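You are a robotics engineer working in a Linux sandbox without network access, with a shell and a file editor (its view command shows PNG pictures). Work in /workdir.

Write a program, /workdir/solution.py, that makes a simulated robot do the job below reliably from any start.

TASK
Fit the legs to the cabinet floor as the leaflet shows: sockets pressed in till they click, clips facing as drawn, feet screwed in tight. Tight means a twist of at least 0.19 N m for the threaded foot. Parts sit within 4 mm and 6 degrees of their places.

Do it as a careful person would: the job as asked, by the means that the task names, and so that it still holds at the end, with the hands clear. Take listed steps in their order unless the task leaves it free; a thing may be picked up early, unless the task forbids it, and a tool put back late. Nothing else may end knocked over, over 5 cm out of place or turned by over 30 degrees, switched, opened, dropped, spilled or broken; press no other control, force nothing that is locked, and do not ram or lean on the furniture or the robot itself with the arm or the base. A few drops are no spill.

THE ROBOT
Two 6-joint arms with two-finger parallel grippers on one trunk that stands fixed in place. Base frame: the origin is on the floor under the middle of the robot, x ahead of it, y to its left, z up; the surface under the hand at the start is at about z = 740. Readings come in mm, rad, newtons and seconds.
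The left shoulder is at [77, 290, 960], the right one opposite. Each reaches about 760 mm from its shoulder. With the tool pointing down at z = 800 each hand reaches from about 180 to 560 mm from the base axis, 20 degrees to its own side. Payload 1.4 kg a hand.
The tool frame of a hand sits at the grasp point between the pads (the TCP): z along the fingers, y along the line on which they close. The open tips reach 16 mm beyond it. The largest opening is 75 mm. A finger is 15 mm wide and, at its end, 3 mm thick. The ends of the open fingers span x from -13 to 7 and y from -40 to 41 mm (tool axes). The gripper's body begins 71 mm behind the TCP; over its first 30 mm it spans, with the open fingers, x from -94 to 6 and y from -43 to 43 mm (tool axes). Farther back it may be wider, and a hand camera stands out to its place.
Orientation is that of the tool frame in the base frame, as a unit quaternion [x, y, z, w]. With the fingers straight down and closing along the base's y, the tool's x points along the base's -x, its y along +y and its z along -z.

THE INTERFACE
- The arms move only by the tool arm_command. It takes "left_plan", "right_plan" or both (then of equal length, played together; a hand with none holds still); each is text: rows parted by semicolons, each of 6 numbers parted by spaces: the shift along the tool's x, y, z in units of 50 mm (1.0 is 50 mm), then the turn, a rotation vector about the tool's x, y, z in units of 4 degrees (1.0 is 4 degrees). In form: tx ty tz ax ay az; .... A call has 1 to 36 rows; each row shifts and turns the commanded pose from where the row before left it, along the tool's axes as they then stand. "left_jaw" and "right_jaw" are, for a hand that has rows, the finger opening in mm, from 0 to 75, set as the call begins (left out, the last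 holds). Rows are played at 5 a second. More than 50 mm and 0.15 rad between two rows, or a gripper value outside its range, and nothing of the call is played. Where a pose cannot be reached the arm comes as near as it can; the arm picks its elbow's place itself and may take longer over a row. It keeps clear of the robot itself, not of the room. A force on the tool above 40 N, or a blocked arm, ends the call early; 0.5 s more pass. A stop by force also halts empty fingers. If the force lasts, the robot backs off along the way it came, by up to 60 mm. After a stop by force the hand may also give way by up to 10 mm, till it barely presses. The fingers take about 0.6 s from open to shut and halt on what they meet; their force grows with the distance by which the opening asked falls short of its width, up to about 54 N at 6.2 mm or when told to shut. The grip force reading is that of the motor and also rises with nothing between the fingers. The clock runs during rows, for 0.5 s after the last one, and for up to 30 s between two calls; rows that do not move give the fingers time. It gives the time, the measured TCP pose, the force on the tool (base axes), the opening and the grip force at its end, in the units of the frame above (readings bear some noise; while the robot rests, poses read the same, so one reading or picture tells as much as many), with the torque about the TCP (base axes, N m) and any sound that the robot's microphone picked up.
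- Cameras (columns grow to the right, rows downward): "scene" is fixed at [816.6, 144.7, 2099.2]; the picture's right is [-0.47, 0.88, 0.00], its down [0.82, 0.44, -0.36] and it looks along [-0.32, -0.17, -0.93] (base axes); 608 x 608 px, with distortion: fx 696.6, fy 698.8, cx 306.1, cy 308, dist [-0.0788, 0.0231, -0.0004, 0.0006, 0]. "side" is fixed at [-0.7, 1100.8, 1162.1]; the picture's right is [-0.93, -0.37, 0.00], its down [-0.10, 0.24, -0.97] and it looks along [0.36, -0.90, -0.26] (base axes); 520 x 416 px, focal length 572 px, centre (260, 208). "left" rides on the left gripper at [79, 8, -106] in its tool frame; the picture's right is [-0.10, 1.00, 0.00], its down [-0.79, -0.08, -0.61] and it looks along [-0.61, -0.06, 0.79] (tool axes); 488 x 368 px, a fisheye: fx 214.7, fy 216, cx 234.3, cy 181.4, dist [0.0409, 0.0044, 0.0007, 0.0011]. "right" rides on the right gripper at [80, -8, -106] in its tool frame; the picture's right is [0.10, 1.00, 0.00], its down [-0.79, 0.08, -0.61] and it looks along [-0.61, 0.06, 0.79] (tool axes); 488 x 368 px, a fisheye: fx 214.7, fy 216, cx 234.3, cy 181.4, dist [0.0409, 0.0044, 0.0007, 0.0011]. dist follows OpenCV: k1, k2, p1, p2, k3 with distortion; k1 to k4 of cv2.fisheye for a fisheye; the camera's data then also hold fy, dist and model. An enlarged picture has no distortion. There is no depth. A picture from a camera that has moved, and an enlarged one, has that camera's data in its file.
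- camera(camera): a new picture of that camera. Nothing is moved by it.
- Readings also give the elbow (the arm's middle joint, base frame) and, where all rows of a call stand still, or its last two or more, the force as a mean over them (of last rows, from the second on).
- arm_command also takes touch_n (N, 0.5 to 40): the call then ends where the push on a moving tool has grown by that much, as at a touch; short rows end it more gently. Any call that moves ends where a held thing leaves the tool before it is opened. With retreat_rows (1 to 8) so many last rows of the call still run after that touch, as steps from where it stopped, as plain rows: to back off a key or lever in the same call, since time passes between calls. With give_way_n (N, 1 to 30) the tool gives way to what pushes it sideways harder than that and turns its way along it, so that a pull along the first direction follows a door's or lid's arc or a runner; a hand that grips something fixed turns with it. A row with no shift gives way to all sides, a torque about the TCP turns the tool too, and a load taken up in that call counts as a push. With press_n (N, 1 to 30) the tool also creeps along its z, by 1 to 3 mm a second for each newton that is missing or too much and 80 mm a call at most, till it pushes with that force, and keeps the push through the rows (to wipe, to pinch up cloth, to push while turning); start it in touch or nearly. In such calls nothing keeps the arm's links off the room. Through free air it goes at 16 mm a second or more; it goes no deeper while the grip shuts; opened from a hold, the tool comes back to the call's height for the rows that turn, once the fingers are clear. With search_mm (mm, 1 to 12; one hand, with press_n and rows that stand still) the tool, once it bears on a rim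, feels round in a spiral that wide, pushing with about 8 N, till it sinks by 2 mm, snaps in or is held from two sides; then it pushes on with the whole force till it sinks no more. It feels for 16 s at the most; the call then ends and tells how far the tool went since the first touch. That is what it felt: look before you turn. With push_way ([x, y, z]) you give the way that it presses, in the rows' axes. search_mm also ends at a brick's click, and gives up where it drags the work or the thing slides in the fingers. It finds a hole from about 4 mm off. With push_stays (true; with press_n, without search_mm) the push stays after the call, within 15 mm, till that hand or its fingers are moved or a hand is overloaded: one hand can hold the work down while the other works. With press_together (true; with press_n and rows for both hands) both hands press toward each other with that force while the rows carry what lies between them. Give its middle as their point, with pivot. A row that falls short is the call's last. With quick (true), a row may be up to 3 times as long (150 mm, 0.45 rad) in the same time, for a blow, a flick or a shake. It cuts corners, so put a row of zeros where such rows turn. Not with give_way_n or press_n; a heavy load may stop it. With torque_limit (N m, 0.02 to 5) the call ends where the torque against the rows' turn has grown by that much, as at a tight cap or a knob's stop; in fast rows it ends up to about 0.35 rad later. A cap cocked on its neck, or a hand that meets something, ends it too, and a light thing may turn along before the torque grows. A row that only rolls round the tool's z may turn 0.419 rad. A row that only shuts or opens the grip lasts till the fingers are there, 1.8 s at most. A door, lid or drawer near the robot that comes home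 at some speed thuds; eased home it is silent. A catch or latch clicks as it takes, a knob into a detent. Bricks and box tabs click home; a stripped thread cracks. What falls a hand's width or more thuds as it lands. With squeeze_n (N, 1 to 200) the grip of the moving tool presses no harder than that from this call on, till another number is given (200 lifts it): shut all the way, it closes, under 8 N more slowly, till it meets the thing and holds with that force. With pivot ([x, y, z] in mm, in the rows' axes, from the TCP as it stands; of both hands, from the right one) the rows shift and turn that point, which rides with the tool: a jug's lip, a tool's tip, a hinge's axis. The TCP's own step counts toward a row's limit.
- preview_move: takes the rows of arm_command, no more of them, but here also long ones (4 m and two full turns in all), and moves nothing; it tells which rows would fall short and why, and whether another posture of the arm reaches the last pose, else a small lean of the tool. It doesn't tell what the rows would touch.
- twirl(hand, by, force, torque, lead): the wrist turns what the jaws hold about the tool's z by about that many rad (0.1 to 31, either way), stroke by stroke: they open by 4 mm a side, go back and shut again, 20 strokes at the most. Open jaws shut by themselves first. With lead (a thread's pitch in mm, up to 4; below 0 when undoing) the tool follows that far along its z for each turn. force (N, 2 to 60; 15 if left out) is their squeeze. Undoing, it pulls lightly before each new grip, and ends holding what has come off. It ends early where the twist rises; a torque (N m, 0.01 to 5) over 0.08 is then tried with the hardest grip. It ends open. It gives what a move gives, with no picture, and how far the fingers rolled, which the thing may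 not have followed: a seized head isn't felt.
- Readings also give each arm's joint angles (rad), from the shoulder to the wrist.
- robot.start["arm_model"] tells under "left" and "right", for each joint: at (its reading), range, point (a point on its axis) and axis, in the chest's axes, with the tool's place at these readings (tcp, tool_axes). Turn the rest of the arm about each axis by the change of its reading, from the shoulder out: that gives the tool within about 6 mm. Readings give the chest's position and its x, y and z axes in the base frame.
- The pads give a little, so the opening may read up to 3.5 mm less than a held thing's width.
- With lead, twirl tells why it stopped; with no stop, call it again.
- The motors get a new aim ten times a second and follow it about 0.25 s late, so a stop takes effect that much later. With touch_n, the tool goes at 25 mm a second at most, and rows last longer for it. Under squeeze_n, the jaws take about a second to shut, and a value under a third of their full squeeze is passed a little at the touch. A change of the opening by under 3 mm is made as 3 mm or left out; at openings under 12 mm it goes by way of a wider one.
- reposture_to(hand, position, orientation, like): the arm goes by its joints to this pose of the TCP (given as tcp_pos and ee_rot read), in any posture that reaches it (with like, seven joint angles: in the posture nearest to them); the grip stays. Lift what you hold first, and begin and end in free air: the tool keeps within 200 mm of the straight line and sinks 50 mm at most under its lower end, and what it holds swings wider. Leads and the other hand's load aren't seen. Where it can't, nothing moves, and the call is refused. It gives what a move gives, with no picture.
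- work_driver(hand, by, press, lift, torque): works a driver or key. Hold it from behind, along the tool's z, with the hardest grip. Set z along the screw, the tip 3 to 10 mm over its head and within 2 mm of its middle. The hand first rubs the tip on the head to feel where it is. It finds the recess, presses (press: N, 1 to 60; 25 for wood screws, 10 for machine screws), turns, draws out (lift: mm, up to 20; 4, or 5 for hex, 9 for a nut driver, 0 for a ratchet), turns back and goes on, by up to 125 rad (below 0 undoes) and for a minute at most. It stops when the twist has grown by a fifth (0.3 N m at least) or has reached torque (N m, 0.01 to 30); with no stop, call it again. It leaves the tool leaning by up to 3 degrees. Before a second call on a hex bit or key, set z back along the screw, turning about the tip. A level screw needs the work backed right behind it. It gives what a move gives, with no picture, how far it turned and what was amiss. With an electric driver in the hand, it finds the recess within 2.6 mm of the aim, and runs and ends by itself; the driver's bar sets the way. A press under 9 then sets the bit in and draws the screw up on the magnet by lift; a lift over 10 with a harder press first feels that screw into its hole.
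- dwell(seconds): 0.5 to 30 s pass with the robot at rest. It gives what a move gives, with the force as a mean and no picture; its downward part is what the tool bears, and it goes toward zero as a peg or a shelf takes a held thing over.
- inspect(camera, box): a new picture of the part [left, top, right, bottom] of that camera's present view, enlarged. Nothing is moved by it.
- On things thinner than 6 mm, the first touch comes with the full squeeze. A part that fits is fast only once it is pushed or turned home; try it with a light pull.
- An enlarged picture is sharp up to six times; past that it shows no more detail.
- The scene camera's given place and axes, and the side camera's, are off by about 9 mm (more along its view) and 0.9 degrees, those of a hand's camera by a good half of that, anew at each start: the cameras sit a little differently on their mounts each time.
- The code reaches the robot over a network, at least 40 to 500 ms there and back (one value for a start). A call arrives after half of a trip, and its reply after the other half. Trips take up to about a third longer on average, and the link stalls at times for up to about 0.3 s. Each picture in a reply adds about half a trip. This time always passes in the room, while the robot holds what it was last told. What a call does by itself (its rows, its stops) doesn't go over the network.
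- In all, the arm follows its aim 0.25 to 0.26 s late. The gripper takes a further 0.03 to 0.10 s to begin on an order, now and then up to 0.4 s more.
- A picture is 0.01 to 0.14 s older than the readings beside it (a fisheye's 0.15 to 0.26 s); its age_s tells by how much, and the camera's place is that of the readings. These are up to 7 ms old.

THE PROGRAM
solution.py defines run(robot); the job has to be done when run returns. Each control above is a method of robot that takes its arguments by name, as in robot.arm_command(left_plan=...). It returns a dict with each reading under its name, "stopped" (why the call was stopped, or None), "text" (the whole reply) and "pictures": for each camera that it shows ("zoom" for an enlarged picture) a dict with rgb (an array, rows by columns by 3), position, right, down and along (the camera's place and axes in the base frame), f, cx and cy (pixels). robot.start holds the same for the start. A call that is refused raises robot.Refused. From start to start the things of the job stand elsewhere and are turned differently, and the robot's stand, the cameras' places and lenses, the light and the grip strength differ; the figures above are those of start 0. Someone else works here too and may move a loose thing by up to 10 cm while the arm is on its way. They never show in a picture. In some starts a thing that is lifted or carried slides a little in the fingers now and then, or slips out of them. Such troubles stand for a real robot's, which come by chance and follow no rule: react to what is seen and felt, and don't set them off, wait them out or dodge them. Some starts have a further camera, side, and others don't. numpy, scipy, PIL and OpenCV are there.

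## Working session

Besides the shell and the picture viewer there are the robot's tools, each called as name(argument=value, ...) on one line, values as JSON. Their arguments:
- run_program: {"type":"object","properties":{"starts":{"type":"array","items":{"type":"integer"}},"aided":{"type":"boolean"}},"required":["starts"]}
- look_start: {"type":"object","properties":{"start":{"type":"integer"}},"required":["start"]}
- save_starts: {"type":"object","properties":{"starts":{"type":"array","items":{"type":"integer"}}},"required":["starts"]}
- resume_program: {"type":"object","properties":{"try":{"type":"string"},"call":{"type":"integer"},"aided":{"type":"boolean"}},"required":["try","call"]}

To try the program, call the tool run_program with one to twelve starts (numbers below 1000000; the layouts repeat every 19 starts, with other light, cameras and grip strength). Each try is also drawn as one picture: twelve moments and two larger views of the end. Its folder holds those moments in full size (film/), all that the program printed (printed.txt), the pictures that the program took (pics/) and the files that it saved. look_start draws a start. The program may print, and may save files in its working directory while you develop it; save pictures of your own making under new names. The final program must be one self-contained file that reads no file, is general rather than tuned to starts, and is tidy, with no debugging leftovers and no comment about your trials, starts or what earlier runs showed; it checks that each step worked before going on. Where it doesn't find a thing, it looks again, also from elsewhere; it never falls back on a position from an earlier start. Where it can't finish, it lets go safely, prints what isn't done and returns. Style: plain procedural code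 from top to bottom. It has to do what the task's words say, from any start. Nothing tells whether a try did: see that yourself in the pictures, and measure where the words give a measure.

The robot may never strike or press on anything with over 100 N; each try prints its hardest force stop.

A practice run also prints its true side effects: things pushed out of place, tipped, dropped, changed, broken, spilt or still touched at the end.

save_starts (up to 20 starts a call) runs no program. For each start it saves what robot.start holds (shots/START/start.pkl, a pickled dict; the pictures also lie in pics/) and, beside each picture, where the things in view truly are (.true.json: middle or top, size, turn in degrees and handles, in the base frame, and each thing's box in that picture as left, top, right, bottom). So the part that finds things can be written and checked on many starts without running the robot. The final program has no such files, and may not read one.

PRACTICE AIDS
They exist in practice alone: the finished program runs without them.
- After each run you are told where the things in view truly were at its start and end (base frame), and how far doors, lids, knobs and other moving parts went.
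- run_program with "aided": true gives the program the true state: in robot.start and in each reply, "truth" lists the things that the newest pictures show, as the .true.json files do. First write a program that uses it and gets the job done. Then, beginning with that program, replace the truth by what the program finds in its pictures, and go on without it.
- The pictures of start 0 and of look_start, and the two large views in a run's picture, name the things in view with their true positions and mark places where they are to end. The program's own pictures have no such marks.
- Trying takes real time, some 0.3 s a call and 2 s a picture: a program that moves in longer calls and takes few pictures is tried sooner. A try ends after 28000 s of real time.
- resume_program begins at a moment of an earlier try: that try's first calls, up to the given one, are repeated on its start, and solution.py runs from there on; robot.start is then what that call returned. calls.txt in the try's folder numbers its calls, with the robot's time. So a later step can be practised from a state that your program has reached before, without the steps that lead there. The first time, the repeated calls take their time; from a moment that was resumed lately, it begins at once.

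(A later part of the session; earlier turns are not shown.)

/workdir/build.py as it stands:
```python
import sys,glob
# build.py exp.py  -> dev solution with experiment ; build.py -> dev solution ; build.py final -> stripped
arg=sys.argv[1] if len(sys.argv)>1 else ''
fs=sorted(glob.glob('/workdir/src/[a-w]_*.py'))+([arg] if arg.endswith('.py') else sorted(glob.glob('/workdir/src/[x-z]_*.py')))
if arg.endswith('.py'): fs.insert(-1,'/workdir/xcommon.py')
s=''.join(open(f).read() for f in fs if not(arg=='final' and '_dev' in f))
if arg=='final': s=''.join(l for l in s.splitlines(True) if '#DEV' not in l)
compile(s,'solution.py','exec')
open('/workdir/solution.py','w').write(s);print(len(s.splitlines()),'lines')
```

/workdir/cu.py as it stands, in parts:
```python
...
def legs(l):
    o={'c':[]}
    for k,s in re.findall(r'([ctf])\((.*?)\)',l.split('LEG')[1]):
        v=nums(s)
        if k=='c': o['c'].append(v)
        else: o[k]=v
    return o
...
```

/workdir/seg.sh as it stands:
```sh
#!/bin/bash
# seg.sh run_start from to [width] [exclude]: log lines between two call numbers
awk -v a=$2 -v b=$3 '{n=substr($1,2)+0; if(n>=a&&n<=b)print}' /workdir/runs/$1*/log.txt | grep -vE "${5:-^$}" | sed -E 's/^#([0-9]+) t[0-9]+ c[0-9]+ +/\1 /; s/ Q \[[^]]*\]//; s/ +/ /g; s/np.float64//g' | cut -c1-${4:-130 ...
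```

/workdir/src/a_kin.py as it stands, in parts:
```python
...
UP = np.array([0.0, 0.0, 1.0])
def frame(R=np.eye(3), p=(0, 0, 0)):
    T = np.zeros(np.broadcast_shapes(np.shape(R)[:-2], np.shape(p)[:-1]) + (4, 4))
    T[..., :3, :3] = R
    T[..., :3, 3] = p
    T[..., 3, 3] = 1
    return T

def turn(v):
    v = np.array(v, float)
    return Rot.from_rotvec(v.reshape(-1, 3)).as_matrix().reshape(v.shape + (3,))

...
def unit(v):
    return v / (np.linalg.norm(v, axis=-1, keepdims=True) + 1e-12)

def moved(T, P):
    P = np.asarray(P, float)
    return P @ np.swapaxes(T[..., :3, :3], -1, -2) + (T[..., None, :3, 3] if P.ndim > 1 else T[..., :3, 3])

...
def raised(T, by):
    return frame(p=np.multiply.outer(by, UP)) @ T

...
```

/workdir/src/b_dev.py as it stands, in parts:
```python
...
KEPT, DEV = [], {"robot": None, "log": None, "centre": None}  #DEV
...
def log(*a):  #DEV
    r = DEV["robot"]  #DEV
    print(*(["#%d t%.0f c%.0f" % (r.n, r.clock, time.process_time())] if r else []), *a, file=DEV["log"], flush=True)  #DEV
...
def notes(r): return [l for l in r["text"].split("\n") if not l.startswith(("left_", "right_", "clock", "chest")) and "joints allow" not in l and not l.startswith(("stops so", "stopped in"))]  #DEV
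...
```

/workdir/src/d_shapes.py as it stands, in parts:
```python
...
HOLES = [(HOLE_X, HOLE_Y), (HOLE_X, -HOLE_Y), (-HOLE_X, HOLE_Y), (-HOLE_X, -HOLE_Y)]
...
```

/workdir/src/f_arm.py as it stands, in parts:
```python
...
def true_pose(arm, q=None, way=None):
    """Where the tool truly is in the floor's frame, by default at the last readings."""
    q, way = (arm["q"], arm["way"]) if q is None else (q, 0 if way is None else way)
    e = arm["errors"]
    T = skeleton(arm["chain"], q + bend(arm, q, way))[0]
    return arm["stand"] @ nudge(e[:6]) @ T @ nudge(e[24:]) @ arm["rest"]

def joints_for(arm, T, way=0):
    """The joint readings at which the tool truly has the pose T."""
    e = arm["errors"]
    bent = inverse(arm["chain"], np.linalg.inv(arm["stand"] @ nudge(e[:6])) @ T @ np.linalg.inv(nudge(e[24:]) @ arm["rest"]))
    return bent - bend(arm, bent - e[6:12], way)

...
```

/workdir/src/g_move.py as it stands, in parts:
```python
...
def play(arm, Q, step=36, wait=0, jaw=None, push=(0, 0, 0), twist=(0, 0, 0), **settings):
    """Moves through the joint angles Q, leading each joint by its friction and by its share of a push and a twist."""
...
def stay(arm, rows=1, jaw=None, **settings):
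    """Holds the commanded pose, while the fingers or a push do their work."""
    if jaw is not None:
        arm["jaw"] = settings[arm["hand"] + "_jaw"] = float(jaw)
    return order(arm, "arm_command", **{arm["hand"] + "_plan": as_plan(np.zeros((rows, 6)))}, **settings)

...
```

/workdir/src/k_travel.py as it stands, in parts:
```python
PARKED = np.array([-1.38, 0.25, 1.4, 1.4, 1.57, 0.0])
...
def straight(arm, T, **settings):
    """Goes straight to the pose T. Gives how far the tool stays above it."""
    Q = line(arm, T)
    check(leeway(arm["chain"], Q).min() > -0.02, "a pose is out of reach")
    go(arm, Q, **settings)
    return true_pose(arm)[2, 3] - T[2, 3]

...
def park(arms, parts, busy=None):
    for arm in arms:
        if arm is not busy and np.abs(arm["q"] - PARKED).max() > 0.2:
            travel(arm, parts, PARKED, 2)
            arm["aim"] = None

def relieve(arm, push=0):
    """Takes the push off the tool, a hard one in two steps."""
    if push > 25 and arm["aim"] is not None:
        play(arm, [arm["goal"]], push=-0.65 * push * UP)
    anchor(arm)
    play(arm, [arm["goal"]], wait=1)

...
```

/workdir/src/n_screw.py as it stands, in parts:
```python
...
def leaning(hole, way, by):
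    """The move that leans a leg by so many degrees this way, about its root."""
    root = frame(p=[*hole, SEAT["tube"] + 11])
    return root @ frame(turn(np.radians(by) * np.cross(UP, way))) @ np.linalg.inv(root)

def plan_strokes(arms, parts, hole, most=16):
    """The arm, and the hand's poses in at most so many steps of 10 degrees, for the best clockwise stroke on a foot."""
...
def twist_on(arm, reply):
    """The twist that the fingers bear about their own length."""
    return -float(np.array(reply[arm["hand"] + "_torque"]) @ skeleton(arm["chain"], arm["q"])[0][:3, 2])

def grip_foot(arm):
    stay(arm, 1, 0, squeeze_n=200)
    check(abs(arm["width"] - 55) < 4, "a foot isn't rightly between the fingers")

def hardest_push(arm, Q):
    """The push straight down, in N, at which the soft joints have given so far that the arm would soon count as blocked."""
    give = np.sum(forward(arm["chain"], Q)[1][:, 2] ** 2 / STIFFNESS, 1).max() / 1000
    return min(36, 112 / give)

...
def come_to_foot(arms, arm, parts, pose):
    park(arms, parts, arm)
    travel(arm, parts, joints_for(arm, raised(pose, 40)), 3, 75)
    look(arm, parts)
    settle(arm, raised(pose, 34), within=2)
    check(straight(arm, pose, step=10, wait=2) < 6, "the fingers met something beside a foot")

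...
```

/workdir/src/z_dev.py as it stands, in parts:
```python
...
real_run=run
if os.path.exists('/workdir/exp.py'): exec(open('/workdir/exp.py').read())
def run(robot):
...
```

```bash
cd /workdir; pkill -f "sleep 8400"; pkill -f "seq 1 280"; rm -f STOP; awk '{print $3}' mem.log | sort -n | tail -1; cat an52.py; python3 an52.py 054 | cut -c1-200
```

```text
3035
import re,sys,glob
for f in sorted(sum([glob.glob('runs/%s*/log.txt'%a) for a in sys.argv[1:]],[])):
    out='';seq=[]
    for l in open(f):
        if ' strokes ' in l:
            m=re.search(r'\((.*), (.*)\) (\w)\w+ (\d+) pitch (\d+)',l);out+='\n  %+d%+d %s p%-2s'%(float(m[1])/85,float(m[2])/160,m[3],m[5]);seq=[];base=None
        m=re.search(r'LEG (turn|twisted|tight) .*t\(\S+ \S+ z\d+ t\d+ y(-?\d+)\) f\(\S+ \S+ z(\d+) t\d+ y(-?\d+)\)',l)
        if m:
            rel=(int(m[2])-int(m[4]))%360
            if m[1]=='turn': seq.append(rel);base=rel;z=m[3]
            else:
                if seq: out+=' run-down ..%s z%s:'%(seq[-3:],z);seq=[]
                out+=' %s%+d'%('=>' if m[1]=='tight' else '',(rel-base+180)%360-180)
        m=re.search(r' tight (\d\S+) (\d+) (\S+)',l)
        if m: q=' (%s %sN %s)'%m.groups();out+=q if not seq else ''
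    print(f[5:-8],out)
054_start134 
  +1+1 l p5  run-down ..[12, 161, 176] z848: +11 (1.2 32N 0.30) +11 (1.7 32N 0.28) +11 =>+11
  +1-1 r p5  run-down ..[171, 322, 327] z849: +21 (0.9 36N 0.33) +21 =>+20
  -1-1 r p0  run-down ..[178, 325, 349] z847: +12 (0.9 36N 0.35) +17 =>+17
  -1+1 l p0  run-down ..[211, 0, 16] z848: +14 (0.9 36N 0.34) +19 =>+18
054_start136 
  +1+1 l p5  run-down ..[263, 51, 67] z848: +9 (1.2 31N 0.28) +9 (2.0 31N 0.29) +10 =>+9
  +1-1 r p0  run-down ..[149, 294, 316] z848: +12 (0.9 36N 0.31) +15 =>+15
  -1-1 r p0  run-down ..[298, 81, 113] z848: +19 (0.9 36N 0.30) +25 =>+25
  -1+1 l p0  run-down ..[72, 219, 235] z848: +15 (0.9 36N 0.40) +22 =>+22
054_start137 
  +1+1 l p5  run-down ..[170, 320, 327] z849: +10 (1.2 32N 0.30) +12 (1.7 32N 0.28) +12 =>+12
  +1-1 r p20 run-down ..[160, 274, 317] z848: +9 (0.9 36N 0.32) +9 =>+9
  -1+1 l p0  run-down ..[294, 85, 90] z849: +17 (0.9 36N 0.31) +23 =>+23
  -1-1 r p0  run-down ..[110, 258, 263] z848: +21 (0.9 36N 0.46) +20 =>+21
054_start140 
  +1-1 r p30
  +1-1 r p30
  +1-1 r p30
  +1-1 r p30
  +1-1 r p30
  +1-1 r p30
  +1-1 r p30
  +1-1 r p30
054_start145 
  +1+1 l p30 run-down ..[23, 78, 91] z849: +11 (1.2 20N 0.27) +11 (2.4 20N 0.33) +14 (3.6 20N 0.25) +13 (4.4 20N 0.20) +14 =>+13
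  +1-1 r p30 run-down ..[185, 283, 328] z848: +12 (1.2 26N 0.40) +15 (2.4 26N 0.39) +15 (3.2 26N 0.36) +15 =>+16
  -1+1 l p0  run-down ..[69, 214, 247] z848: +18 (0.9 36N 0.35) +21 =>+21
  -1-1 r p0  run-down ..[44, 189, 217] z848: +14 (0.9 36N 0.30) +21 =>+21
054_start146 
  +1-1 r p20 run-down ..[83, 206, 291] z848: +13 (1.2 26N 0.26) +15 (2.4 26N 0.34) +18 (3.2 26N -0.04) +18 =>+18
  -1+1 l p0  run-down ..[194, 344, 351] z849: +14 (1.2 32N 0.27) +17 (1.7 32N 0.33) +23 =>+22
  +1+1 l p35 run-down ..[306, 10, 46] z848: +13 (1.2 17N 0.16) +14 (2.4 17N 0.17) +14 (3.6 17N 0.14) +14 (4.8 17N 0.08) +14 (5.2 17N 0.07) +15 (5.2 17N 0.07) +15 (5.2 17N 0.08) +15
  +1+1 l p35 run-down ..[60, 61, 61] z848: +0 (1.2 17N 0.19) +0 (2.4 17N 0.20) +0 (3.6 17N 0.13) +0 (4.8 17N 0.10) +0 (5.2 17N 0.10) +1 (5.2 17N 0.10) +1 (5.2 17N 0.11) +0
  +1+1 l p35 run-down ..[61, 61, 62] z849: +1 (1.2 17N 0.22) +1 (2.4 17N 0.22) +0 (3.6 17N 0.24) +2 (4.8 17N 0.14) +3 (5.2 17N 0.16) +3 (5.2 17N 0.21) +4 (5.2 17N 0.13) +4 =>+4
  -1-1 r p0  run-down ..[153, 302, 320] z849: +13 (0.9 36N 0.27) +17 =>+16
054_start147 
  +1-1 r p0  run-down ..[164, 312, 330] z848: +13 (0.9 36N 0.40) +16 =>+16
  +1+1 l p5  run-down ..[71, 217, 251] z847: +16 (1.2 35N 0.39) +24 =>+24
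  -1+1 l p0  run-down ..[188, 336, 350] z848: +14 (0.9 36N 0.31) +20 =>+20
  -1-1 r p0  run-down ..[184, 334, 345] z848: +15 (0.9 36N 0.36) +20 =>+21
054_start149 
  +1+1 l p30 run-down ..[286, 28, 59] z849: +7 (1.2 23N 0.22) +8 (2.4 23N 0.32) +8 (3.6 23N 0.31) +10 (3.7 23N 0.30) +14 =>+13
  +1-1 r p30 run-down ..[268, 322, 323] z849: +10 (1.2 21N -0.01) +14 (2.4 19N -0.06) +14 (3.6 17N -0.02) +14 (4.8 15N 0.01) +14 (5.9 14N -0.02) +14 (6.2 12N -0.03) +14 (6.4 11N -0.06) +14
  +1-1 r p30 run-down ..[337, 337, 337] z848: +0 (1.2 21N -0.05) +0 (2.4 19N -0.02) +0 (3.6 17N -0.04) +0 (4.8 15N -0.00) +0 (6.0 12N -0.03) +0 (6.4 11N -0.05) +0 =>+0
  -1+1 l p0  run-down ..[189, 339, 350] z849: +13 (0.9 36N 0.33) +16 =>+16
  -1-1 r p0  run-down ..[170, 319, 334] z848: +12 (0.9 36N 0.40) +13 =>+14
054_start150 
  +1-1 r p0  run-down ..[265, 55, 63] z849: +16 (0.9 36N 0.41) +23 =>+24
  -1+1 l p0  run-down ..[192, 340, 355] z848: +13 (0.9 36N 0.21) +22 (0.9 36N 0.30) +22 =>+21
  -1-1 r p0  run-down ..[30, 180, 201] z848: +14 (0.9 36N 0.28) +15 =>+15
  +1+1 l p10 run-down ..[251, 41, 50] z849: +11 (1.2 32N 0.28) +13 (1.8 32N 0.33) +12 =>+13
054_start151 
  +1+1 l p0  run-down ..[259, 48, 62] z848: +8 (0.9 36N 0.27) +9 =>+9
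  +1-1 r p0  run-down ..[31, 181, 186] z849: +24 (0.9 36N 0.41) +23 =>+23
  -1-1 r p0  run-down ..[166, 316, 324] z849: +14 (0.9 36N 0.33) +18 =>+18
  -1+1 l p0  run-down ..[267, 57, 62] z848: +15 (0.9 36N 0.32) +23 =>+23
```

```bash
cd /workdir && grep -n "SETBACK" runs/054_start140/log.txt | cut -c1-100; n=$(grep -m1 "strokes" runs/054_start140/log.txt | sed -E 's/^#([0-9]+).*/\1/'); ./seg.sh 054_start140 $((n-8)) $((n+45)) 170
```

```text
436:#406 t640 c31 SETBACK a clip isn't seen where it was 
659:#607 t990 c65 SETBACK a foot isn't seen where it was 
713:#671 t1104 c73 SETBACK the fingers met something beside a foot 
719:#681 t1125 c73 SETBACK the fingers met something beside a foot 
725:#691 t1147 c73 SETBACK the fingers met something beside a foot 
731:#701 t1168 c74 SETBACK the fingers met something beside a foot 
737:#711 t1189 c74 SETBACK the fingers met something beside a foot 
743:#721 t1210 c74 SETBACK the fingers met something beside a foot 
749:#731 t1230 c74 SETBACK the fingers met something beside a foot 
755:#741 t1252 c75 SETBACK the fingers met something beside a foot 
659 look 118/128 (-1.7 1.0 2.5 | -0.1 0.4 0.0) (-0.3 0.2 1.2 | -0.1 0.1 0.1)
659 truth hover foot [ -86. -160. 907.] est-truth [ 0.5 0.7 -0.7] tilt 0/0.2 yaw 57.0 [885.0, 929.0]
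659 lean (0.2 0.1 0.0 | -0.2 -0.6 0.0) 192 230 top [-0.8 0.52]
659 truth lean tube [ -85. -161. 826.] est-truth [-0.2 1.3 0.5] tilt 0/0.7 yaw -73.0 [774.0, 879.0]
660 enter -0.0 r [ -83.4 -158.9 906.2] F [0.67, -0.11, 2.42] w 54.1 
661 seat -1.4 r [ -82.2 -159.7 898.8] F [-0.27, 1.86, 2.88] w 54.1 
662 truth seated foot [ -85. -160. 883.] est-truth [ 0.7 0.9 -1.4] tilt 0/0.1 yaw 57.0 [861.0, 905.0]
666 look 120/130 (-4.2 -0.9 -1.1 | -0.3 1.0 0.1) (-0.4 -0.6 -0.6 | -0.0 0.0 -0.0)
666 truth DONE foot [ -85. -160. 883.] est-truth [0. 0. 0.] tilt 0/0.0 yaw 57.0 [861.0, 905.0]
666 CHECKPOINT 666 done 16
667 floor (0.2 -0.2 0.0 | 0.0 0.0 0.0) 182 183 [0.09 0.13]
667 strokes (85.0, -160.0) right 9 pitch 30
669 look 202/204 (2.5 1.1 0.8 | 0.3 -0.3 -0.1) (1.3 0.4 0.5 | 0.2 -0.1 -0.0)
670 settle 1.4 [ 0. -8. 5. -1. 3. 0.]
671 SETBACK the fingers met something beside a foot 
675 CHECKPOINT 675 done 16
676 floor (0.2 -0.1 0.0 | 0.0 0.0 0.0) 216 216 [0.08 0.11]
676 strokes (85.0, -160.0) right 9 pitch 30
679 look 193/194 (1.5 2.1 0.4 | 0.0 -0.1 -0.0) (0.1 0.8 0.0 | -0.1 0.1 0.0)
680 settle 0.7 [ -1. -12. -4. -3. -1. -1.]
681 SETBACK the fingers met something beside a foot 
685 CHECKPOINT 685 done 16
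686 floor (0.2 -0.1 0.0 | 0.0 0.0 0.0) 216 216 [0.08 0.11]
686 strokes (85.0, -160.0) right 9 pitch 30
689 look 193/194 (0.6 1.3 -0.3 | 0.3 -0.3 -0.3) (-0.5 -0.2 -0.0 | 0.0 -0.0 -0.1)
690 settle 0.8 [-2. -7. 0. -1. 2. 1.]
691 SETBACK the fingers met something beside a foot 
695 CHECKPOINT 695 done 16
696 floor (0.2 -0.1 0.0 | 0.0 0.0 0.0) 216 216 [0.08 0.11]
696 strokes (85.0, -160.0) right 9 pitch 30
699 look 194/195 (1.0 1.1 0.7 | 0.1 -0.2 -0.1) (0.1 0.1 0.3 | -0.0 0.0 0.0)
700 settle 1.5 [-1. -1. 15. 7. -0. 3.]
701 SETBACK the fingers met something beside a foot 
705 CHECKPOINT 705 done 16
706 floor (0.2 -0.1 0.0 | 0.0 0.0 0.0) 216 216 [0.08 0.11]
706 strokes (85.0, -160.0) right 9 pitch 30
709 look 190/192 (0.8 1.2 -0.1 | 0.2 -0.3 -0.2) (-0.1 -0.0 -0.1 | -0.0 -0.0 -0.0)
710 settle 0.3 [ 1. -10. -6. -4. -1. -3.]
711 SETBACK the fingers met something beside a foot 
```

```bash
cd /workdir && grep -h HEARD runs/054*/log.txt | cut -c1-100 | sort | uniq | head; n=$(grep -m1 "strokes (85.0, 160" runs/054_start136/log.txt | sed -E 's/^#([0-9]+).*/\1/'); ./seg.sh 054_start136 $((n+25)) $((n+62)) 150; grep -h "truth seated foot" runs/054_start136/log.txt | cut -c1-150
```

```text
632 turn 0.10 l [ 84.9 162. 882.1] F [3.5, -2.4, 15.5] w 54.3 
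633 LEG turn c(5 14 z795 t16 y160) t(0 1 z773 t1 y-71) f(1 2 z854 t1 y-35)
638 turn 0.07 l [ 85.9 161.5 881.6] F [3.4, -2.5, 14.1] w 54.6 
639 LEG turn c(6 13 z796 t15 y155) t(1 1 z773 t1 y-81) f(2 1 z852 t1 y166)
644 turn 0.07 l [ 84.1 161.6 882.2] F [4.3, -2.3, 15.9] w 54.9 
645 LEG turn c(6 13 z795 t16 y155) t(0 1 z773 t1 y-91) f(0 1 z850 t1 y6)
650 turn 0.04 l [ 84.5 161. 882.2] F [4.9, -3.0, 15.3] w 54.9 
651 LEG turn c(7 13 z796 t16 y152) t(0 1 z773 t1 y-102) f(1 1 z849 t1 y-153)
656 turn 0.16 l [ 87.1 159.6 883.6] F [-3.8, 3.4, 15.6] w 55.2 
657 LEG turn c(11 10 z796 t14 y135) t(1 0 z773 t1 y-125) f(2 0 z848 t1 y168)
663 STOP stopped in row 5 (left hand): the arm was blocked; the commanded pose is now the measured one []
663 lean l [ 88.5 151. 883.5] F [6.6, -5.0, 6.4] w 54.9 : the arm was blocked; the commanded pose is now the measured one 
#478 t956 c38    truth seated foot [ 87. 159. 883.] est-truth [-0.9  0.1  0.3] tilt 1/0.2 yaw -118.0 [861.0, 906.0]
#517 t1041 c40    truth seated foot [  85. -160.  883.] est-truth [-0.1  0.8 -0.1] tilt 1/0.2 yaw -56.0 [861.0, 905.0]
#541 t1085 c41    truth seated foot [-85. 162. 883.] est-truth [ 0.8 -0.8 -0.4] tilt 1/0.6 yaw -19.0 [861.0, 906.0]
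#600 t1247 c69    truth seated foot [ -88. -158.  883.] est-truth [ 0.3  0.2 -1.5] tilt 2/1.1 yaw 153.0 [860.0, 907.0]
```

```bash
cd /workdir && cat > an57.py <<'E'
import re,sys,glob,numpy as np
# total relative turn of foot in tube from insertion: run-down end and final
for f in sorted(sum([glob.glob('runs/%s*/log.txt'%a) for a in sys.argv[1:]],[])):
    L=open(f).read().split('\n');start={};tube=None;legs={};cur=None
    for l in L:
        m=re.search(r'truth lean tube \[ *(\S+) +(\S+) .* yaw (\S+) ',l)
        if m: tube=float(m[3])
        m=re.search(r'truth seated foot \[ *(\S+) +(\S+) .* yaw (\S+) ',l)
        if m: legs[(np.sign(float(m[1])),np.sign(float(m[2])))]=dict(rel=(tube-float(m[3]))%360,tot=0,F=[],Q=[],S=[])
        m=re.search(r'strokes \((.*), (.*)\) (\w)\w+ (\d+) pitch (\d+)',l)
        if m: cur=legs[(np.sign(float(m[1])),np.sign(float(m[2])))];cur['p']=m[5]
        m=re.search(r' turn \S+ .* F \[(\S+), (\S+), (\S+)\]',l)
        if m and 'down' not in cur: cur['Fz']=float(m[3]);cur['Fl']=np.hypot(float(m[1]),float(m[2]))
        m=re.search(r' tight (\d\S+) (\d+) (\S+) .* F \[(\S+), (\S+), (\S+)\]',l)
        if m: cur['Q'].append('%s/%.0f/%.0f'%(m[3],float(m[6]),np.hypot(float(m[4]),float(m[5]))))
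        m=re.search(r'LEG (turn|twisted|tight) .*t\(\S+ \S+ z\d+ t(\d+) y(-?\d+)\) f\(\S+ \S+ z(\d+) t\d+ y(-?\d+)\)',l)
        if m:
            rel=(int(m[3])-int(m[5]))%360;cur['tot']+=(rel-cur['rel']+60)%360-60;cur['rel']=rel
            if m[1]=='twisted':
                cur.setdefault('down',cur['last']);cur['Q'][-1]+=':%d t%s'%(cur['tot'],m[2])
            cur['last']=cur['tot']
    for k,g in legs.items():
        if 'down' in g: print(f[14:17],'%+d%+d'%k,'p%-2s'%g['p'],'Fz%3.0f lat%2.0f'%(g['Fz'],g['Fl']),'down %d'%g['down'],'end %d'%g['tot'],' '.join(g['Q'][:5]))
E
python3 an57.py 054
```

```text
134 +1+1 p5  Fz 15 lat 6 down 1059 end 1070 0.34/28/2:1070 t4 0.30/29/1:1070 t4 0.28/29/2:1070 t4
134 +1-1 p5  Fz 19 lat 5 down 1060 end 1080 0.31/32/2:1081 t6 0.33/34/1:1081 t6
134 -1+1 p0  Fz 15 lat 4 down 1058 end 1076 0.29/31/1:1072 t4 0.34/31/1:1077 t5
134 -1-1 p0  Fz 16 lat 3 down 1064 end 1081 0.31/33/2:1076 t4 0.35/34/1:1081 t5
136 +1+1 p5  Fz 16 lat 5 down 1059 end 1068 0.23/28/1:1068 t4 0.28/28/3:1068 t3 0.29/28/3:1069 t3
136 +1-1 p0  Fz 16 lat 4 down 1058 end 1073 0.19/31/1:1070 t4 0.31/31/3:1073 t5
136 -1+1 p0  Fz 15 lat 1 down 1058 end 1080 0.34/31/1:1073 t4 0.40/31/2:1080 t5
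136 -1-1 p0  Fz 15 lat 3 down 1057 end 1082 0.35/31/0:1076 t5 0.30/33/1:1082 t5
137 +1+1 p5  Fz 17 lat 6 down 1058 end 1070 0.24/29/1:1068 t4 0.30/28/2:1070 t4 0.28/28/2:1070 t4
137 +1-1 p20 Fz 18 lat 6 down 1060 end 1069 0.33/30/1:1069 t3 0.32/31/2:1069 t4
137 -1+1 p0  Fz 16 lat 2 down 1060 end 1083 0.30/31/0:1077 t5 0.31/32/1:1083 t5
137 -1-1 p0  Fz 17 lat 4 down 1059 end 1080 0.43/38/1:1080 t6 0.46/37/2:1079 t6
145 +1+1 p30 Fz 15 lat 5 down 1056 end 1069 0.37/19/5:1067 t5 0.27/20/6:1067 t5 0.33/20/6:1070 t5 0.25/19/7:1069 t5 0.20/20/6:1070 t6
145 +1-1 p30 Fz 13 lat 1 down 1057 end 1073 0.32/25/2:1069 t5 0.40/24/2:1072 t6 0.39/23/0:1072 t6 0.36/24/2:1072 t6
145 -1+1 p0  Fz 16 lat 4 down 1053 end 1074 0.33/31/0:1071 t4 0.35/31/2:1074 t4
145 -1-1 p0  Fz 17 lat 3 down 1061 end 1082 0.33/32/2:1075 t4 0.30/31/1:1082 t4
146 +1+1 p35 Fz 12 lat 7 down 1047 end 1067 0.23/16/5:1060 t3 0.16/15/6:1061 t3 0.17/16/5:1061 t3 0.14/16/6:1061 t3 0.08/16/7:1061 t4
146 +1-1 p20 Fz 15 lat 4 down 1060 end 1078 0.30/16/2:1073 t6 0.26/16/2:1075 t6 0.34/16/2:1078 t7 -0.04/5/2:1078 t6
146 -1+1 p0  Fz 17 lat 2 down 1058 end 1080 0.30/28/3:1072 t4 0.27/29/1:1075 t4 0.33/27/1:1081 t5
146 -1-1 p0  Fz 15 lat 3 down 1058 end 1074 0.27/29/2:1071 t4 0.27/30/2:1075 t4
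147 +1+1 p5  Fz 17 lat 5 down 1053 end 1077 0.34/30/6:1069 t5 0.39/30/6:1077 t5
147 +1-1 p0  Fz 15 lat 6 down 1058 end 1074 0.38/32/2:1071 t5 0.40/32/3:1074 t5
147 -1+1 p0  Fz 16 lat 3 down 1058 end 1078 0.27/31/1:1072 t5 0.31/31/1:1078 t5
147 -1-1 p0  Fz 16 lat 4 down 1059 end 1080 0.28/33/1:1074 t5 0.36/32/0:1079 t5
149 +1+1 p30 Fz 17 lat 4 down 1057 end 1070 0.33/22/4:1064 t4 0.22/22/4:1065 t5 0.32/22/4:1065 t5 0.31/22/5:1067 t5 0.30/22/5:1071 t5
149 +1-1 p30 Fz 17 lat 4 down 1057 end 1071 0.22/20/3:1067 t4 -0.01/3/1:1071 t4 -0.06/4/3:1071 t5 -0.02/3/1:1071 t5 0.01/3/1:1071 t5
149 -1+1 p0  Fz 16 lat 2 down 1057 end 1073 0.30/30/1:1070 t4 0.33/30/2:1073 t4
149 -1-1 p0  Fz 18 lat 5 down 1059 end 1073 0.30/33/2:1071 t4 0.40/31/3:1072 t5
150 +1+1 p10 Fz 17 lat 2 down 1056 end 1069 0.26/27/3:1067 t4 0.28/28/2:1069 t4 0.33/29/1:1068 t5
150 +1-1 p0  Fz 15 lat 5 down 1058 end 1082 0.38/30/4:1074 t5 0.41/28/4:1081 t6
150 -1+1 p0  Fz 17 lat 2 down 1057 end 1078 0.27/30/1:1070 t5 0.21/31/1:1079 t4 0.30/31/1:1079 t5
150 -1-1 p0  Fz 14 lat 2 down 1061 end 1076 0.35/32/2:1075 t4 0.28/31/4:1076 t2
151 +1+1 p0  Fz 16 lat 3 down 1059 end 1068 0.23/30/2:1067 t2 0.27/30/1:1068 t3
151 +1-1 p0  Fz 16 lat 4 down 1056 end 1079 0.43/31/4:1080 t6 0.41/30/4:1079 t6
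151 -1+1 p0  Fz 13 lat 3 down 1058 end 1081 0.29/32/2:1073 t5 0.32/31/1:1081 t4
151 -1-1 p0  Fz 15 lat 3 down 1057 end 1075 0.26/30/2:1071 t4 0.33/31/2:1075 t5
```

```bash
cd /workdir
cat > exp.py <<'E'
def rel(hole):
    r=DEV['robot'];r.camera(camera='scene')
    near={t['name'].split()[-1]:t for t in r.truth if np.hypot(*(np.array(t['centre'])-DEV['centre'])[:2]-hole)<30}
    f,t,s=near['foot'],near['tube'],near['socket']
    return 'rel %d foot %d tilt %s off %s socket %s %s'%((t['yaw']-f['yaw'])%360,f['yaw'],t['tilt'],np.array(f['centre'])[:2]-s['centre'][:2],s['tilt'],s['foot_top_z'])
def work(arms,parts):
    arm=arms[1];hole=HOLES[1]
    park(arms,parts)
    log('range',arm['chain']['range'].T)
    def tw(r): return '%.3f j6 lag %.1f'%(twist_on(arm,r),1e3*((arm['aim'] if arm['aim'] is not None else arm['q'])[5]-arm['q'][5]))
    for q4 in (1.4,max(-0.08,arm['chain']['range'][3,0]+0.05)):
        for q6 in ((0,) if q4>1 else (0,0.8,1.57,-1.57)):
            q=PARKED.copy();q[3]=q4;q[5]=q6
            play(arm,[q],wait=2)
            out=[]
            for d in (0.1,0.2,0.1,0,0.1,0):
                out.append(tw(play(arm,[q+[0,0,0,0,0,d]],step=8,wait=2)))
            log('AIR',q4,q6,true_pose(arm)[2,2].round(2),out)
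    play(arm,[PARKED],wait=2)
    arm,poses=plan_strokes(arms,parts,hole,9)
    come_to_foot(arms,arm,parts,poses[4])
    way=unit(np.r_[moved(arm['stand'],arm['chain']['point'][0])[:2]-hole,0])
    at=lambda deg,lean: joints_for(arm,leaning(hole,way,lean)@frame(turn(-np.radians(deg)*UP)@poses[4][:3,:3],poses[4][:3,3]))
    push=hardest_push(arm,joints_for(arm,poses));log('push',push,'pitch',poses[4][2,2],rel(hole))
    def stroke(a,b,lean,side,push,step=25,fine=0,**k):
        straight(arm,true_pose(arm,at(a,0)),step=44,wait=2);grip_foot(arm)
        force=side*way-push*UP
        r=play(arm,[at(a,lean)],step=10,push=force);log('  leant',tw(r),r['right_wrist_force'],rel(hole))
        if fine:
            for d in np.arange(a+fine,b+0.1,fine):
                r=play(arm,[at(d,lean)],step=8,push=force);log('  FINE',d,tw(r),r['right_wrist_force'],rel(hole))
        else:
            r=play(arm,[at(d,lean) for d in np.linspace(a,b,5)[1:]],step=step,push=force,**k);log('  STROKE',a,b,k,tw(r),r['right_wrist_force'],rel(hole),notes(r))
        if arm['aim'] is not None: play(arm,[at(b,0)],step=15,push=-0.65*push*UP)
        relieve(arm);stay(arm,1,75)
    stroke(30,-30,6.5,2,push)
    stroke(-30,40,6.5,2,push,fine=2.5)
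    for limit in (0.08,0.13,0.19,0.25):
        if limit==0.08: stroke(30,-20,6.5,2,push)
        stroke(-30,30,6.5,2,push,step=6,torque_limit=limit)
    log('after',rel(hole))
    straight(arm,raised(true_pose(arm),40),step=20,wait=2)
E
echo '{"until":99,"tmax":5000,"resume":"/workdir/runs/041_start49/ck885.pkl","start":49}' > dev.json; python3 build.py
```

```text
2039 lines
```

resume_program(try="041_start49", call=885, aided=true)

```text
start 49: the program ran to its end; ended at 1959 s after 164 calls; force stops 0; side effects: none; picture: runs/055_start49/film.png
truly, at the start (base frame, mm): leg tube middle [390.0, 419.0, 804.0], turned -97.0 degrees; leg tube middle [478.0, -217.0, 804.0], turned -90.0 degrees; leg tube middle [479.0, 307.0, 804.0], turned 141.0 degrees; leg tube middle [544.0, -217.0, 804.0], turned -90.0 degrees; kickboard clip middle [331.0, 466.0, 759.0], turned 173.0 degrees; kickboard clip middle [302.0, -315.0, 759.0], turned -92.0 degrees; kickboard clip middle [485.0, 470.0, 759.0], turned 70.0 degrees; kickboard clip middle [367.0, -311.0, 759.0], turned -7.0 degrees; leg socket middle [315.0, 317.0, 772.0], turned -90.0 degrees; threaded foot middle [560.0, 472.0, 774.0], turned 86.0 degrees; leg socket middle [315.0, -227.0, 772.0], turned -90.0 degrees; threaded foot middle [472.0, -300.0, 774.0], turned -90.0 degrees; leg socket middle [400.0, 317.0, 772.0], turned -90.0 degrees; threaded foot middle [555.0, 390.0, 774.0], turned -90.0 degrees; leg socket middle [400.0, -227.0, 772.0], turned -90.0 degrees; threaded foot middle [555.0, -300.0, 774.0], turned -90.0 degrees
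truly, at the end (base frame, mm): leg tube middle [521.0, 204.0, 826.0], turned -22.0 degrees; leg tube middle [519.0, -117.0, 827.0], turned -45.0 degrees; leg tube middle [350.0, 205.0, 826.0], turned -29.0 degrees; leg tube middle [348.0, -115.0, 826.0], turned 137.0 degrees; kickboard clip middle [535.0, 206.0, 809.0], turned 100.0 degrees; kickboard clip middle [338.0, 212.0, 823.0], turned -119.0 degrees; kickboard clip middle [353.0, 217.0, 807.0], turned 169.0 degrees; kickboard clip middle [347.0, -101.0, 809.0], turned -174.0 degrees; leg socket middle [520.0, 203.0, 779.0], turned 172.0 degrees; threaded foot middle [350.0, 205.0, 871.0], turned -110.0 degrees; leg socket middle [519.0, -117.0, 780.0], turned 16.0 degrees; threaded foot middle [519.0, -117.0, 871.0], turned -36.0 degrees; leg socket middle [350.0, 204.0, 779.0], turned -175.0 degrees; threaded foot middle [521.0, 204.0, 871.0], turned 6.0 degrees; leg socket middle [349.0, -116.0, 779.0], turned -160.0 degrees; threaded foot middle [348.0, -115.0, 871.0], turned 151.0 degrees
```

```bash
cd /workdir; ./seg.sh 055_start49 885 2000 260 "look|settle"
```

```text
886 range [[-2.58 -1.54 0.03 -1.54 0.03 -2.06]
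894 AIR 1.4 0 -0.99 ['0.048 j6 lag 9.2', '0.083 j6 lag 17.2', '-0.077 j6 lag -12.7', '-0.067 j6 lag -13.5', '0.043 j6 lag 15.9', '-0.067 j6 lag -11.1']
901 AIR -0.08 0 0.02 ['0.035 j6 lag 10.7', '0.070 j6 lag 9.9', '-0.020 j6 lag -9.3', '-0.063 j6 lag -14.4', '0.045 j6 lag 13.9', '-0.071 j6 lag -13.1']
908 AIR -0.08 0.8 0.03 ['0.051 j6 lag 13.1', '0.060 j6 lag 12.0', '-0.041 j6 lag -13.7', '-0.041 j6 lag -11.2', '0.057 j6 lag 14.6', '-0.051 j6 lag -14.1']
915 AIR -0.08 1.57 0.04 ['0.031 j6 lag 13.3', '0.065 j6 lag 12.2', '-0.050 j6 lag -10.1', '-0.049 j6 lag -7.3', '0.045 j6 lag 12.1', '-0.043 j6 lag -6.8']
922 AIR -0.08 -1.57 0.03 ['0.053 j6 lag 15.2', '0.049 j6 lag 15.9', '-0.038 j6 lag -10.4', '-0.048 j6 lag -12.4', '0.017 j6 lag 12.8', '-0.055 j6 lag -9.4']
928 push 28.147449212517746 pitch -0.9396926207859083 rel 0 foot 51 tilt 0 off [0. 0.] socket 0 [759.0, 800.0]
932 leant 0.078 j6 lag -0.9 [4.9, 2.4, 24.6] rel 359 foot 51 tilt 7 off [-9. -5.] socket 1 [759.0, 800.0]
934 STROKE 30 -30 {} -0.242 j6 lag -46.8 [-1.0, 0.9, 24.0] rel 359 foot 109 tilt 5 off [-7. -3.] socket 1 [759.0, 801.0] []
941 leant -0.020 j6 lag 6.8 [5.5, 2.8, 23.4] rel 358 foot 112 tilt 6 off [-8. -4.] socket 0 [759.0, 800.0]
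943 FINE -27.5 0.207 j6 lag 47.8 [5.2, 1.8, 23.2] rel 359 foot 110 tilt 6 off [-8. -4.] socket 0 [759.0, 800.0]
945 FINE -25.0 0.253 j6 lag 43.6 [4.9, 1.4, 23.4] rel 359 foot 107 tilt 6 off [-8. -4.] socket 0 [759.0, 800.0]
947 FINE -22.5 0.267 j6 lag 47.6 [5.8, 2.0, 23.5] rel 359 foot 105 tilt 6 off [-8. -4.] socket 0 [759.0, 800.0]
949 FINE -20.0 0.278 j6 lag 45.3 [5.5, 1.7, 23.8] rel 358 foot 103 tilt 6 off [-8. -5.] socket 0 [759.0, 800.0]
951 FINE -17.5 0.248 j6 lag 43.8 [4.4, 1.9, 23.6] rel 359 foot 100 tilt 6 off [-8. -5.] socket 0 [759.0, 800.0]
953 FINE -15.0 0.221 j6 lag 41.3 [4.4, 0.8, 23.1] rel 359 foot 97 tilt 6 off [-8. -5.] socket 0 [759.0, 800.0]
955 FINE -12.5 0.248 j6 lag 38.6 [4.7, 2.2, 22.8] rel 358 foot 95 tilt 6 off [-7. -5.] socket 0 [759.0, 800.0]
957 FINE -10.0 0.225 j6 lag 38.6 [5.7, 1.3, 23.2] rel 359 foot 92 tilt 6 off [-7. -5.] socket 0 [759.0, 800.0]
959 FINE -7.5 0.222 j6 lag 36.8 [5.9, 1.6, 23.2] rel 358 foot 90 tilt 6 off [-8. -5.] socket 0 [759.0, 800.0]
961 FINE -5.0 0.298 j6 lag 41.3 [2.9, 2.1, 22.3] rel 358 foot 88 tilt 6 off [-8. -5.] socket 0 [759.0, 800.0]
963 FINE -2.5 0.295 j6 lag 39.7 [3.3, 0.6, 22.5] rel 359 foot 85 tilt 6 off [-8. -5.] socket 0 [759.0, 800.0]
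965 FINE 0.0 0.266 j6 lag 39.1 [3.9, 2.0, 23.9] rel 358 foot 83 tilt 6 off [-8. -5.] socket 1 [759.0, 800.0]
967 FINE 2.5 0.239 j6 lag 36.1 [3.2, 1.6, 23.8] rel 359 foot 80 tilt 6 off [-8. -5.] socket 1 [759.0, 800.0]
969 FINE 5.0 0.224 j6 lag 35.6 [4.4, 2.3, 23.0] rel 358 foot 78 tilt 6 off [-8. -5.] socket 1 [759.0, 800.0]
971 FINE 7.5 0.174 j6 lag 30.3 [2.8, 0.2, 22.8] rel 358 foot 75 tilt 6 off [-8. -5.] socket 1 [759.0, 800.0]
973 FINE 10.0 0.187 j6 lag 29.2 [3.7, 1.0, 23.3] rel 359 foot 72 tilt 6 off [-8. -5.] socket 1 [759.0, 800.0]
975 FINE 12.5 0.242 j6 lag 29.3 [3.5, 2.4, 23.2] rel 358 foot 70 tilt 6 off [-8. -5.] socket 1 [759.0, 800.0]
977 FINE 15.0 0.241 j6 lag 28.7 [0.9, 0.4, 20.2] rel 359 foot 67 tilt 6 off [-7. -5.] socket 1 [759.0, 800.0]
979 FINE 17.5 0.231 j6 lag 29.0 [1.8, -0.6, 20.3] rel 359 foot 65 tilt 6 off [-7. -5.] socket 1 [759.0, 800.0]
981 FINE 20.0 0.220 j6 lag 32.0 [1.7, 0.8, 20.9] rel 358 foot 63 tilt 6 off [-7. -5.] socket 1 [759.0, 800.0]
983 FINE 22.5 0.209 j6 lag 27.9 [-1.1, -0.1, 24.8] rel 358 foot 60 tilt 6 off [-7. -5.] socket 1 [759.0, 800.0]
985 FINE 25.0 0.198 j6 lag 26.7 [-1.2, -1.2, 25.3] rel 359 foot 57 tilt 6 off [-7. -5.] socket 1 [759.0, 800.0]
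987 FINE 27.5 0.226 j6 lag 26.3 [-2.1, -1.8, 25.8] rel 358 foot 55 tilt 6 off [-7. -5.] socket 1 [759.0, 800.0]
989 FINE 30.0 0.194 j6 lag 21.3 [-1.3, -1.6, 24.5] rel 359 foot 52 tilt 6 off [-7. -5.] socket 1 [759.0, 800.0]
991 FINE 32.5 0.182 j6 lag 23.1 [-0.8, -1.0, 25.3] rel 358 foot 50 tilt 5 off [-6. -6.] socket 1 [759.0, 800.0]
993 FINE 35.0 0.216 j6 lag 25.5 [-1.8, -0.8, 25.1] rel 359 foot 47 tilt 5 off [-6. -5.] socket 1 [759.0, 800.0]
995 FINE 37.5 0.193 j6 lag 25.4 [-0.1, -0.2, 25.9] rel 359 foot 45 tilt 5 off [-6. -5.] socket 1 [759.0, 800.0]
997 FINE 40.0 0.200 j6 lag 23.2 [-2.7, -0.3, 26.0] rel 359 foot 42 tilt 5 off [-6. -6.] socket 1 [759.0, 800.0]
1004 leant -0.012 j6 lag -10.1 [4.0, 2.3, 25.5] rel 359 foot 41 tilt 7 off [-9. -5.] socket 1 [759.0, 800.0]
1006 STROKE 30 -20 {} -0.282 j6 lag -58.7 [-3.3, -0.2, 27.7] rel 351 foot 88 tilt 5 off [-8. -3.] socket 1 [759.0, 800.0] []
1013 leant -0.099 j6 lag 3.3 [4.3, 2.3, 24.2] rel 351 foot 91 tilt 7 off [-11. -3.] socket 1 [759.0, 801.0]
1014 STOP stopped in row 4 (right hand): the torque grew by the amount asked; the commanded pose is now the measured one []
1015 STROKE -30 30 {'torque_limit': 0.08} -0.107 j6 lag 0.0 [1.3, 0.6, 4.6] rel 351 foot 90 tilt 7 off [-11. -3.] socket 1 [759.0, 801.0] []
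1022 leant 0.008 j6 lag 5.1 [4.7, 2.4, 24.0] rel 351 foot 89 tilt 7 off [-9. -4.] socket 1 [759.0, 801.0]
1023 STOP stopped in row 4 (right hand): the torque grew by the amount asked; the commanded pose is now the measured one []
1024 STROKE -30 30 {'torque_limit': 0.13} -0.044 j6 lag 0.0 [1.3, 0.8, 3.5] rel 351 foot 87 tilt 7 off [-9. -4.] socket 1 [759.0, 801.0] []
1031 leant -0.031 j6 lag 8.8 [3.2, 2.7, 23.7] rel 351 foot 85 tilt 7 off [-8. -4.] socket 1 [759.0, 801.0]
1034 STROKE -30 30 {'torque_limit': 0.19} 0.257 j6 lag 28.7 [0.0, -1.3, 20.5] rel 350 foot 26 tilt 7 off [-8. -5.] socket 1 [759.0, 801.0] []
1041 leant -0.014 j6 lag 5.6 [4.1, 1.8, 24.5] rel 350 foot 25 tilt 6 off [-8. -5.] socket 0 [759.0, 800.0]
1044 STROKE -30 30 {'torque_limit': 0.25} 0.246 j6 lag 33.7 [0.3, -0.1, 19.8] rel 351 foot -35 tilt 7 off [-8. -5.] socket 1 [759.0, 800.0] []
1048 after rel 351 foot -36 tilt 0 off [0. 0.] socket 0 [759.0, 800.0]
1049 END
```

```bash
cd /workdir && python3 an57.py 041_start49 | cut -c1-200; python3 - <<'E'
s=open('/workdir/exp.py').read()
i=s.index("    log('range'");j=s.index("    arm,poses=plan_strokes")
s=s[:i]+"    def tw(r): return '%.3f lag %.0f'%(twist_on(arm,r),1e3*((arm['aim'] if arm['aim'] is not None else arm['q'])[5]-arm['q'][5]))\n"+s[j:]
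s=s.replace("hole=HOLES[1]","hole=HOLES[3]").replace("way=unit(np.r_[moved(arm['stand'],arm['chain']['point'][0])[:2]-hole,0])","way=np.array([0,-1.,0])")
s=s.replace("return 'rel %d foot","DEV['rel']=(t['yaw']-f['yaw'])%360\n    return 'rel %d foot")
i=s.index("    stroke(30,-30");j=s.index("    log('after'")
s=s[:i]+'''    r0=DEV['rel']
    def undo():
        for k in range(5):
            stroke(25,-15,6.5+0.3*k,2+0.5*k,push)
            if (r0-DEV['rel']+30)%360-30>32: break
    undo()
    stroke(-35,35,6.5,2,push,fine=2)
    undo()
    for p in (8,16,24,32):
        stroke(-35,35,0,0,p,step=10)
    undo()
    stroke(-35,35,0,0,8,step=10)
    for limit in (0.1,0.15,0.19,0.24):
        stroke(-25,25,6.5,2,push,step=3,torque_limit=limit)
'''+s[j:]
open('/workdir/exp.py','w').write(s)
E
```

```text
49/ +1+1 p15 Fz 16 lat 4 down 1055 end 1069 0.21/20/4:1062 t3 0.25/21/4:1064 t4 0.28/20/4:1066 t5 0.33/20/4:1069 t6
49/ +1-1 p25 Fz 16 lat 5 down 1058 end 1082 0.27/26/3:1069 t4 0.31/27/4:1072 t5 0.25/26/4:1076 t5 0.25/26/4:1081 t5
49/ -1+1 p0  Fz 14 lat 3 down 1056 end 1079 0.34/32/3:1071 t5 0.45/32/4:1079 t6
49/ -1-1 p0  Fz 17 lat 3 down 1062 end 1082 0.52/34/6:1083 t6 0.50/33/4:1083 t6
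```

resume_program(try="041_start49", call=885, aided=true)

```text
start 49: the program ran to its end; ended at 2068 s after 223 calls; force stops 0; side effects: none; picture: runs/056_start49/film.png
truly, at the start (base frame, mm): leg tube middle [390.0, 419.0, 804.0], turned -97.0 degrees; leg tube middle [478.0, -217.0, 804.0], turned -90.0 degrees; leg tube middle [479.0, 307.0, 804.0], turned 141.0 degrees; leg tube middle [544.0, -217.0, 804.0], turned -90.0 degrees; kickboard clip middle [331.0, 466.0, 759.0], turned 173.0 degrees; kickboard clip middle [302.0, -315.0, 759.0], turned -92.0 degrees; kickboard clip middle [485.0, 470.0, 759.0], turned 70.0 degrees; kickboard clip middle [367.0, -311.0, 759.0], turned -7.0 degrees; leg socket middle [315.0, 317.0, 772.0], turned -90.0 degrees; threaded foot middle [560.0, 472.0, 774.0], turned 86.0 degrees; leg socket middle [315.0, -227.0, 772.0], turned -90.0 degrees; threaded foot middle [472.0, -300.0, 774.0], turned -90.0 degrees; leg socket middle [400.0, 317.0, 772.0], turned -90.0 degrees; threaded foot middle [555.0, 390.0, 774.0], turned -90.0 degrees; leg socket middle [400.0, -227.0, 772.0], turned -90.0 degrees; threaded foot middle [555.0, -300.0, 774.0], turned -90.0 degrees
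truly, at the end (base frame, mm): leg tube middle [522.0, 203.0, 826.0], turned -21.0 degrees; leg tube middle [522.0, -117.0, 826.0], turned 51.0 degrees; leg tube middle [351.0, 203.0, 826.0], turned -29.0 degrees; leg tube middle [352.0, -117.0, 826.0], turned 98.0 degrees; kickboard clip middle [536.0, 206.0, 809.0], turned 100.0 degrees; kickboard clip middle [339.0, 210.0, 823.0], turned -118.0 degrees; kickboard clip middle [354.0, 215.0, 807.0], turned 170.0 degrees; kickboard clip middle [366.0, -116.0, 809.0], turned 95.0 degrees; leg socket middle [522.0, 203.0, 779.0], turned 172.0 degrees; threaded foot middle [351.0, 203.0, 871.0], turned -110.0 degrees; leg socket middle [522.0, -117.0, 779.0], turned 16.0 degrees; threaded foot middle [522.0, -117.0, 871.0], turned 52.0 degrees; leg socket middle [352.0, 203.0, 779.0], turned -175.0 degrees; threaded foot middle [522.0, 203.0, 871.0], turned 7.0 degrees; leg socket middle [352.0, -117.0, 779.0], turned -160.0 degrees; threaded foot middle [353.0, -117.0, 871.0], turned 129.0 degrees
```

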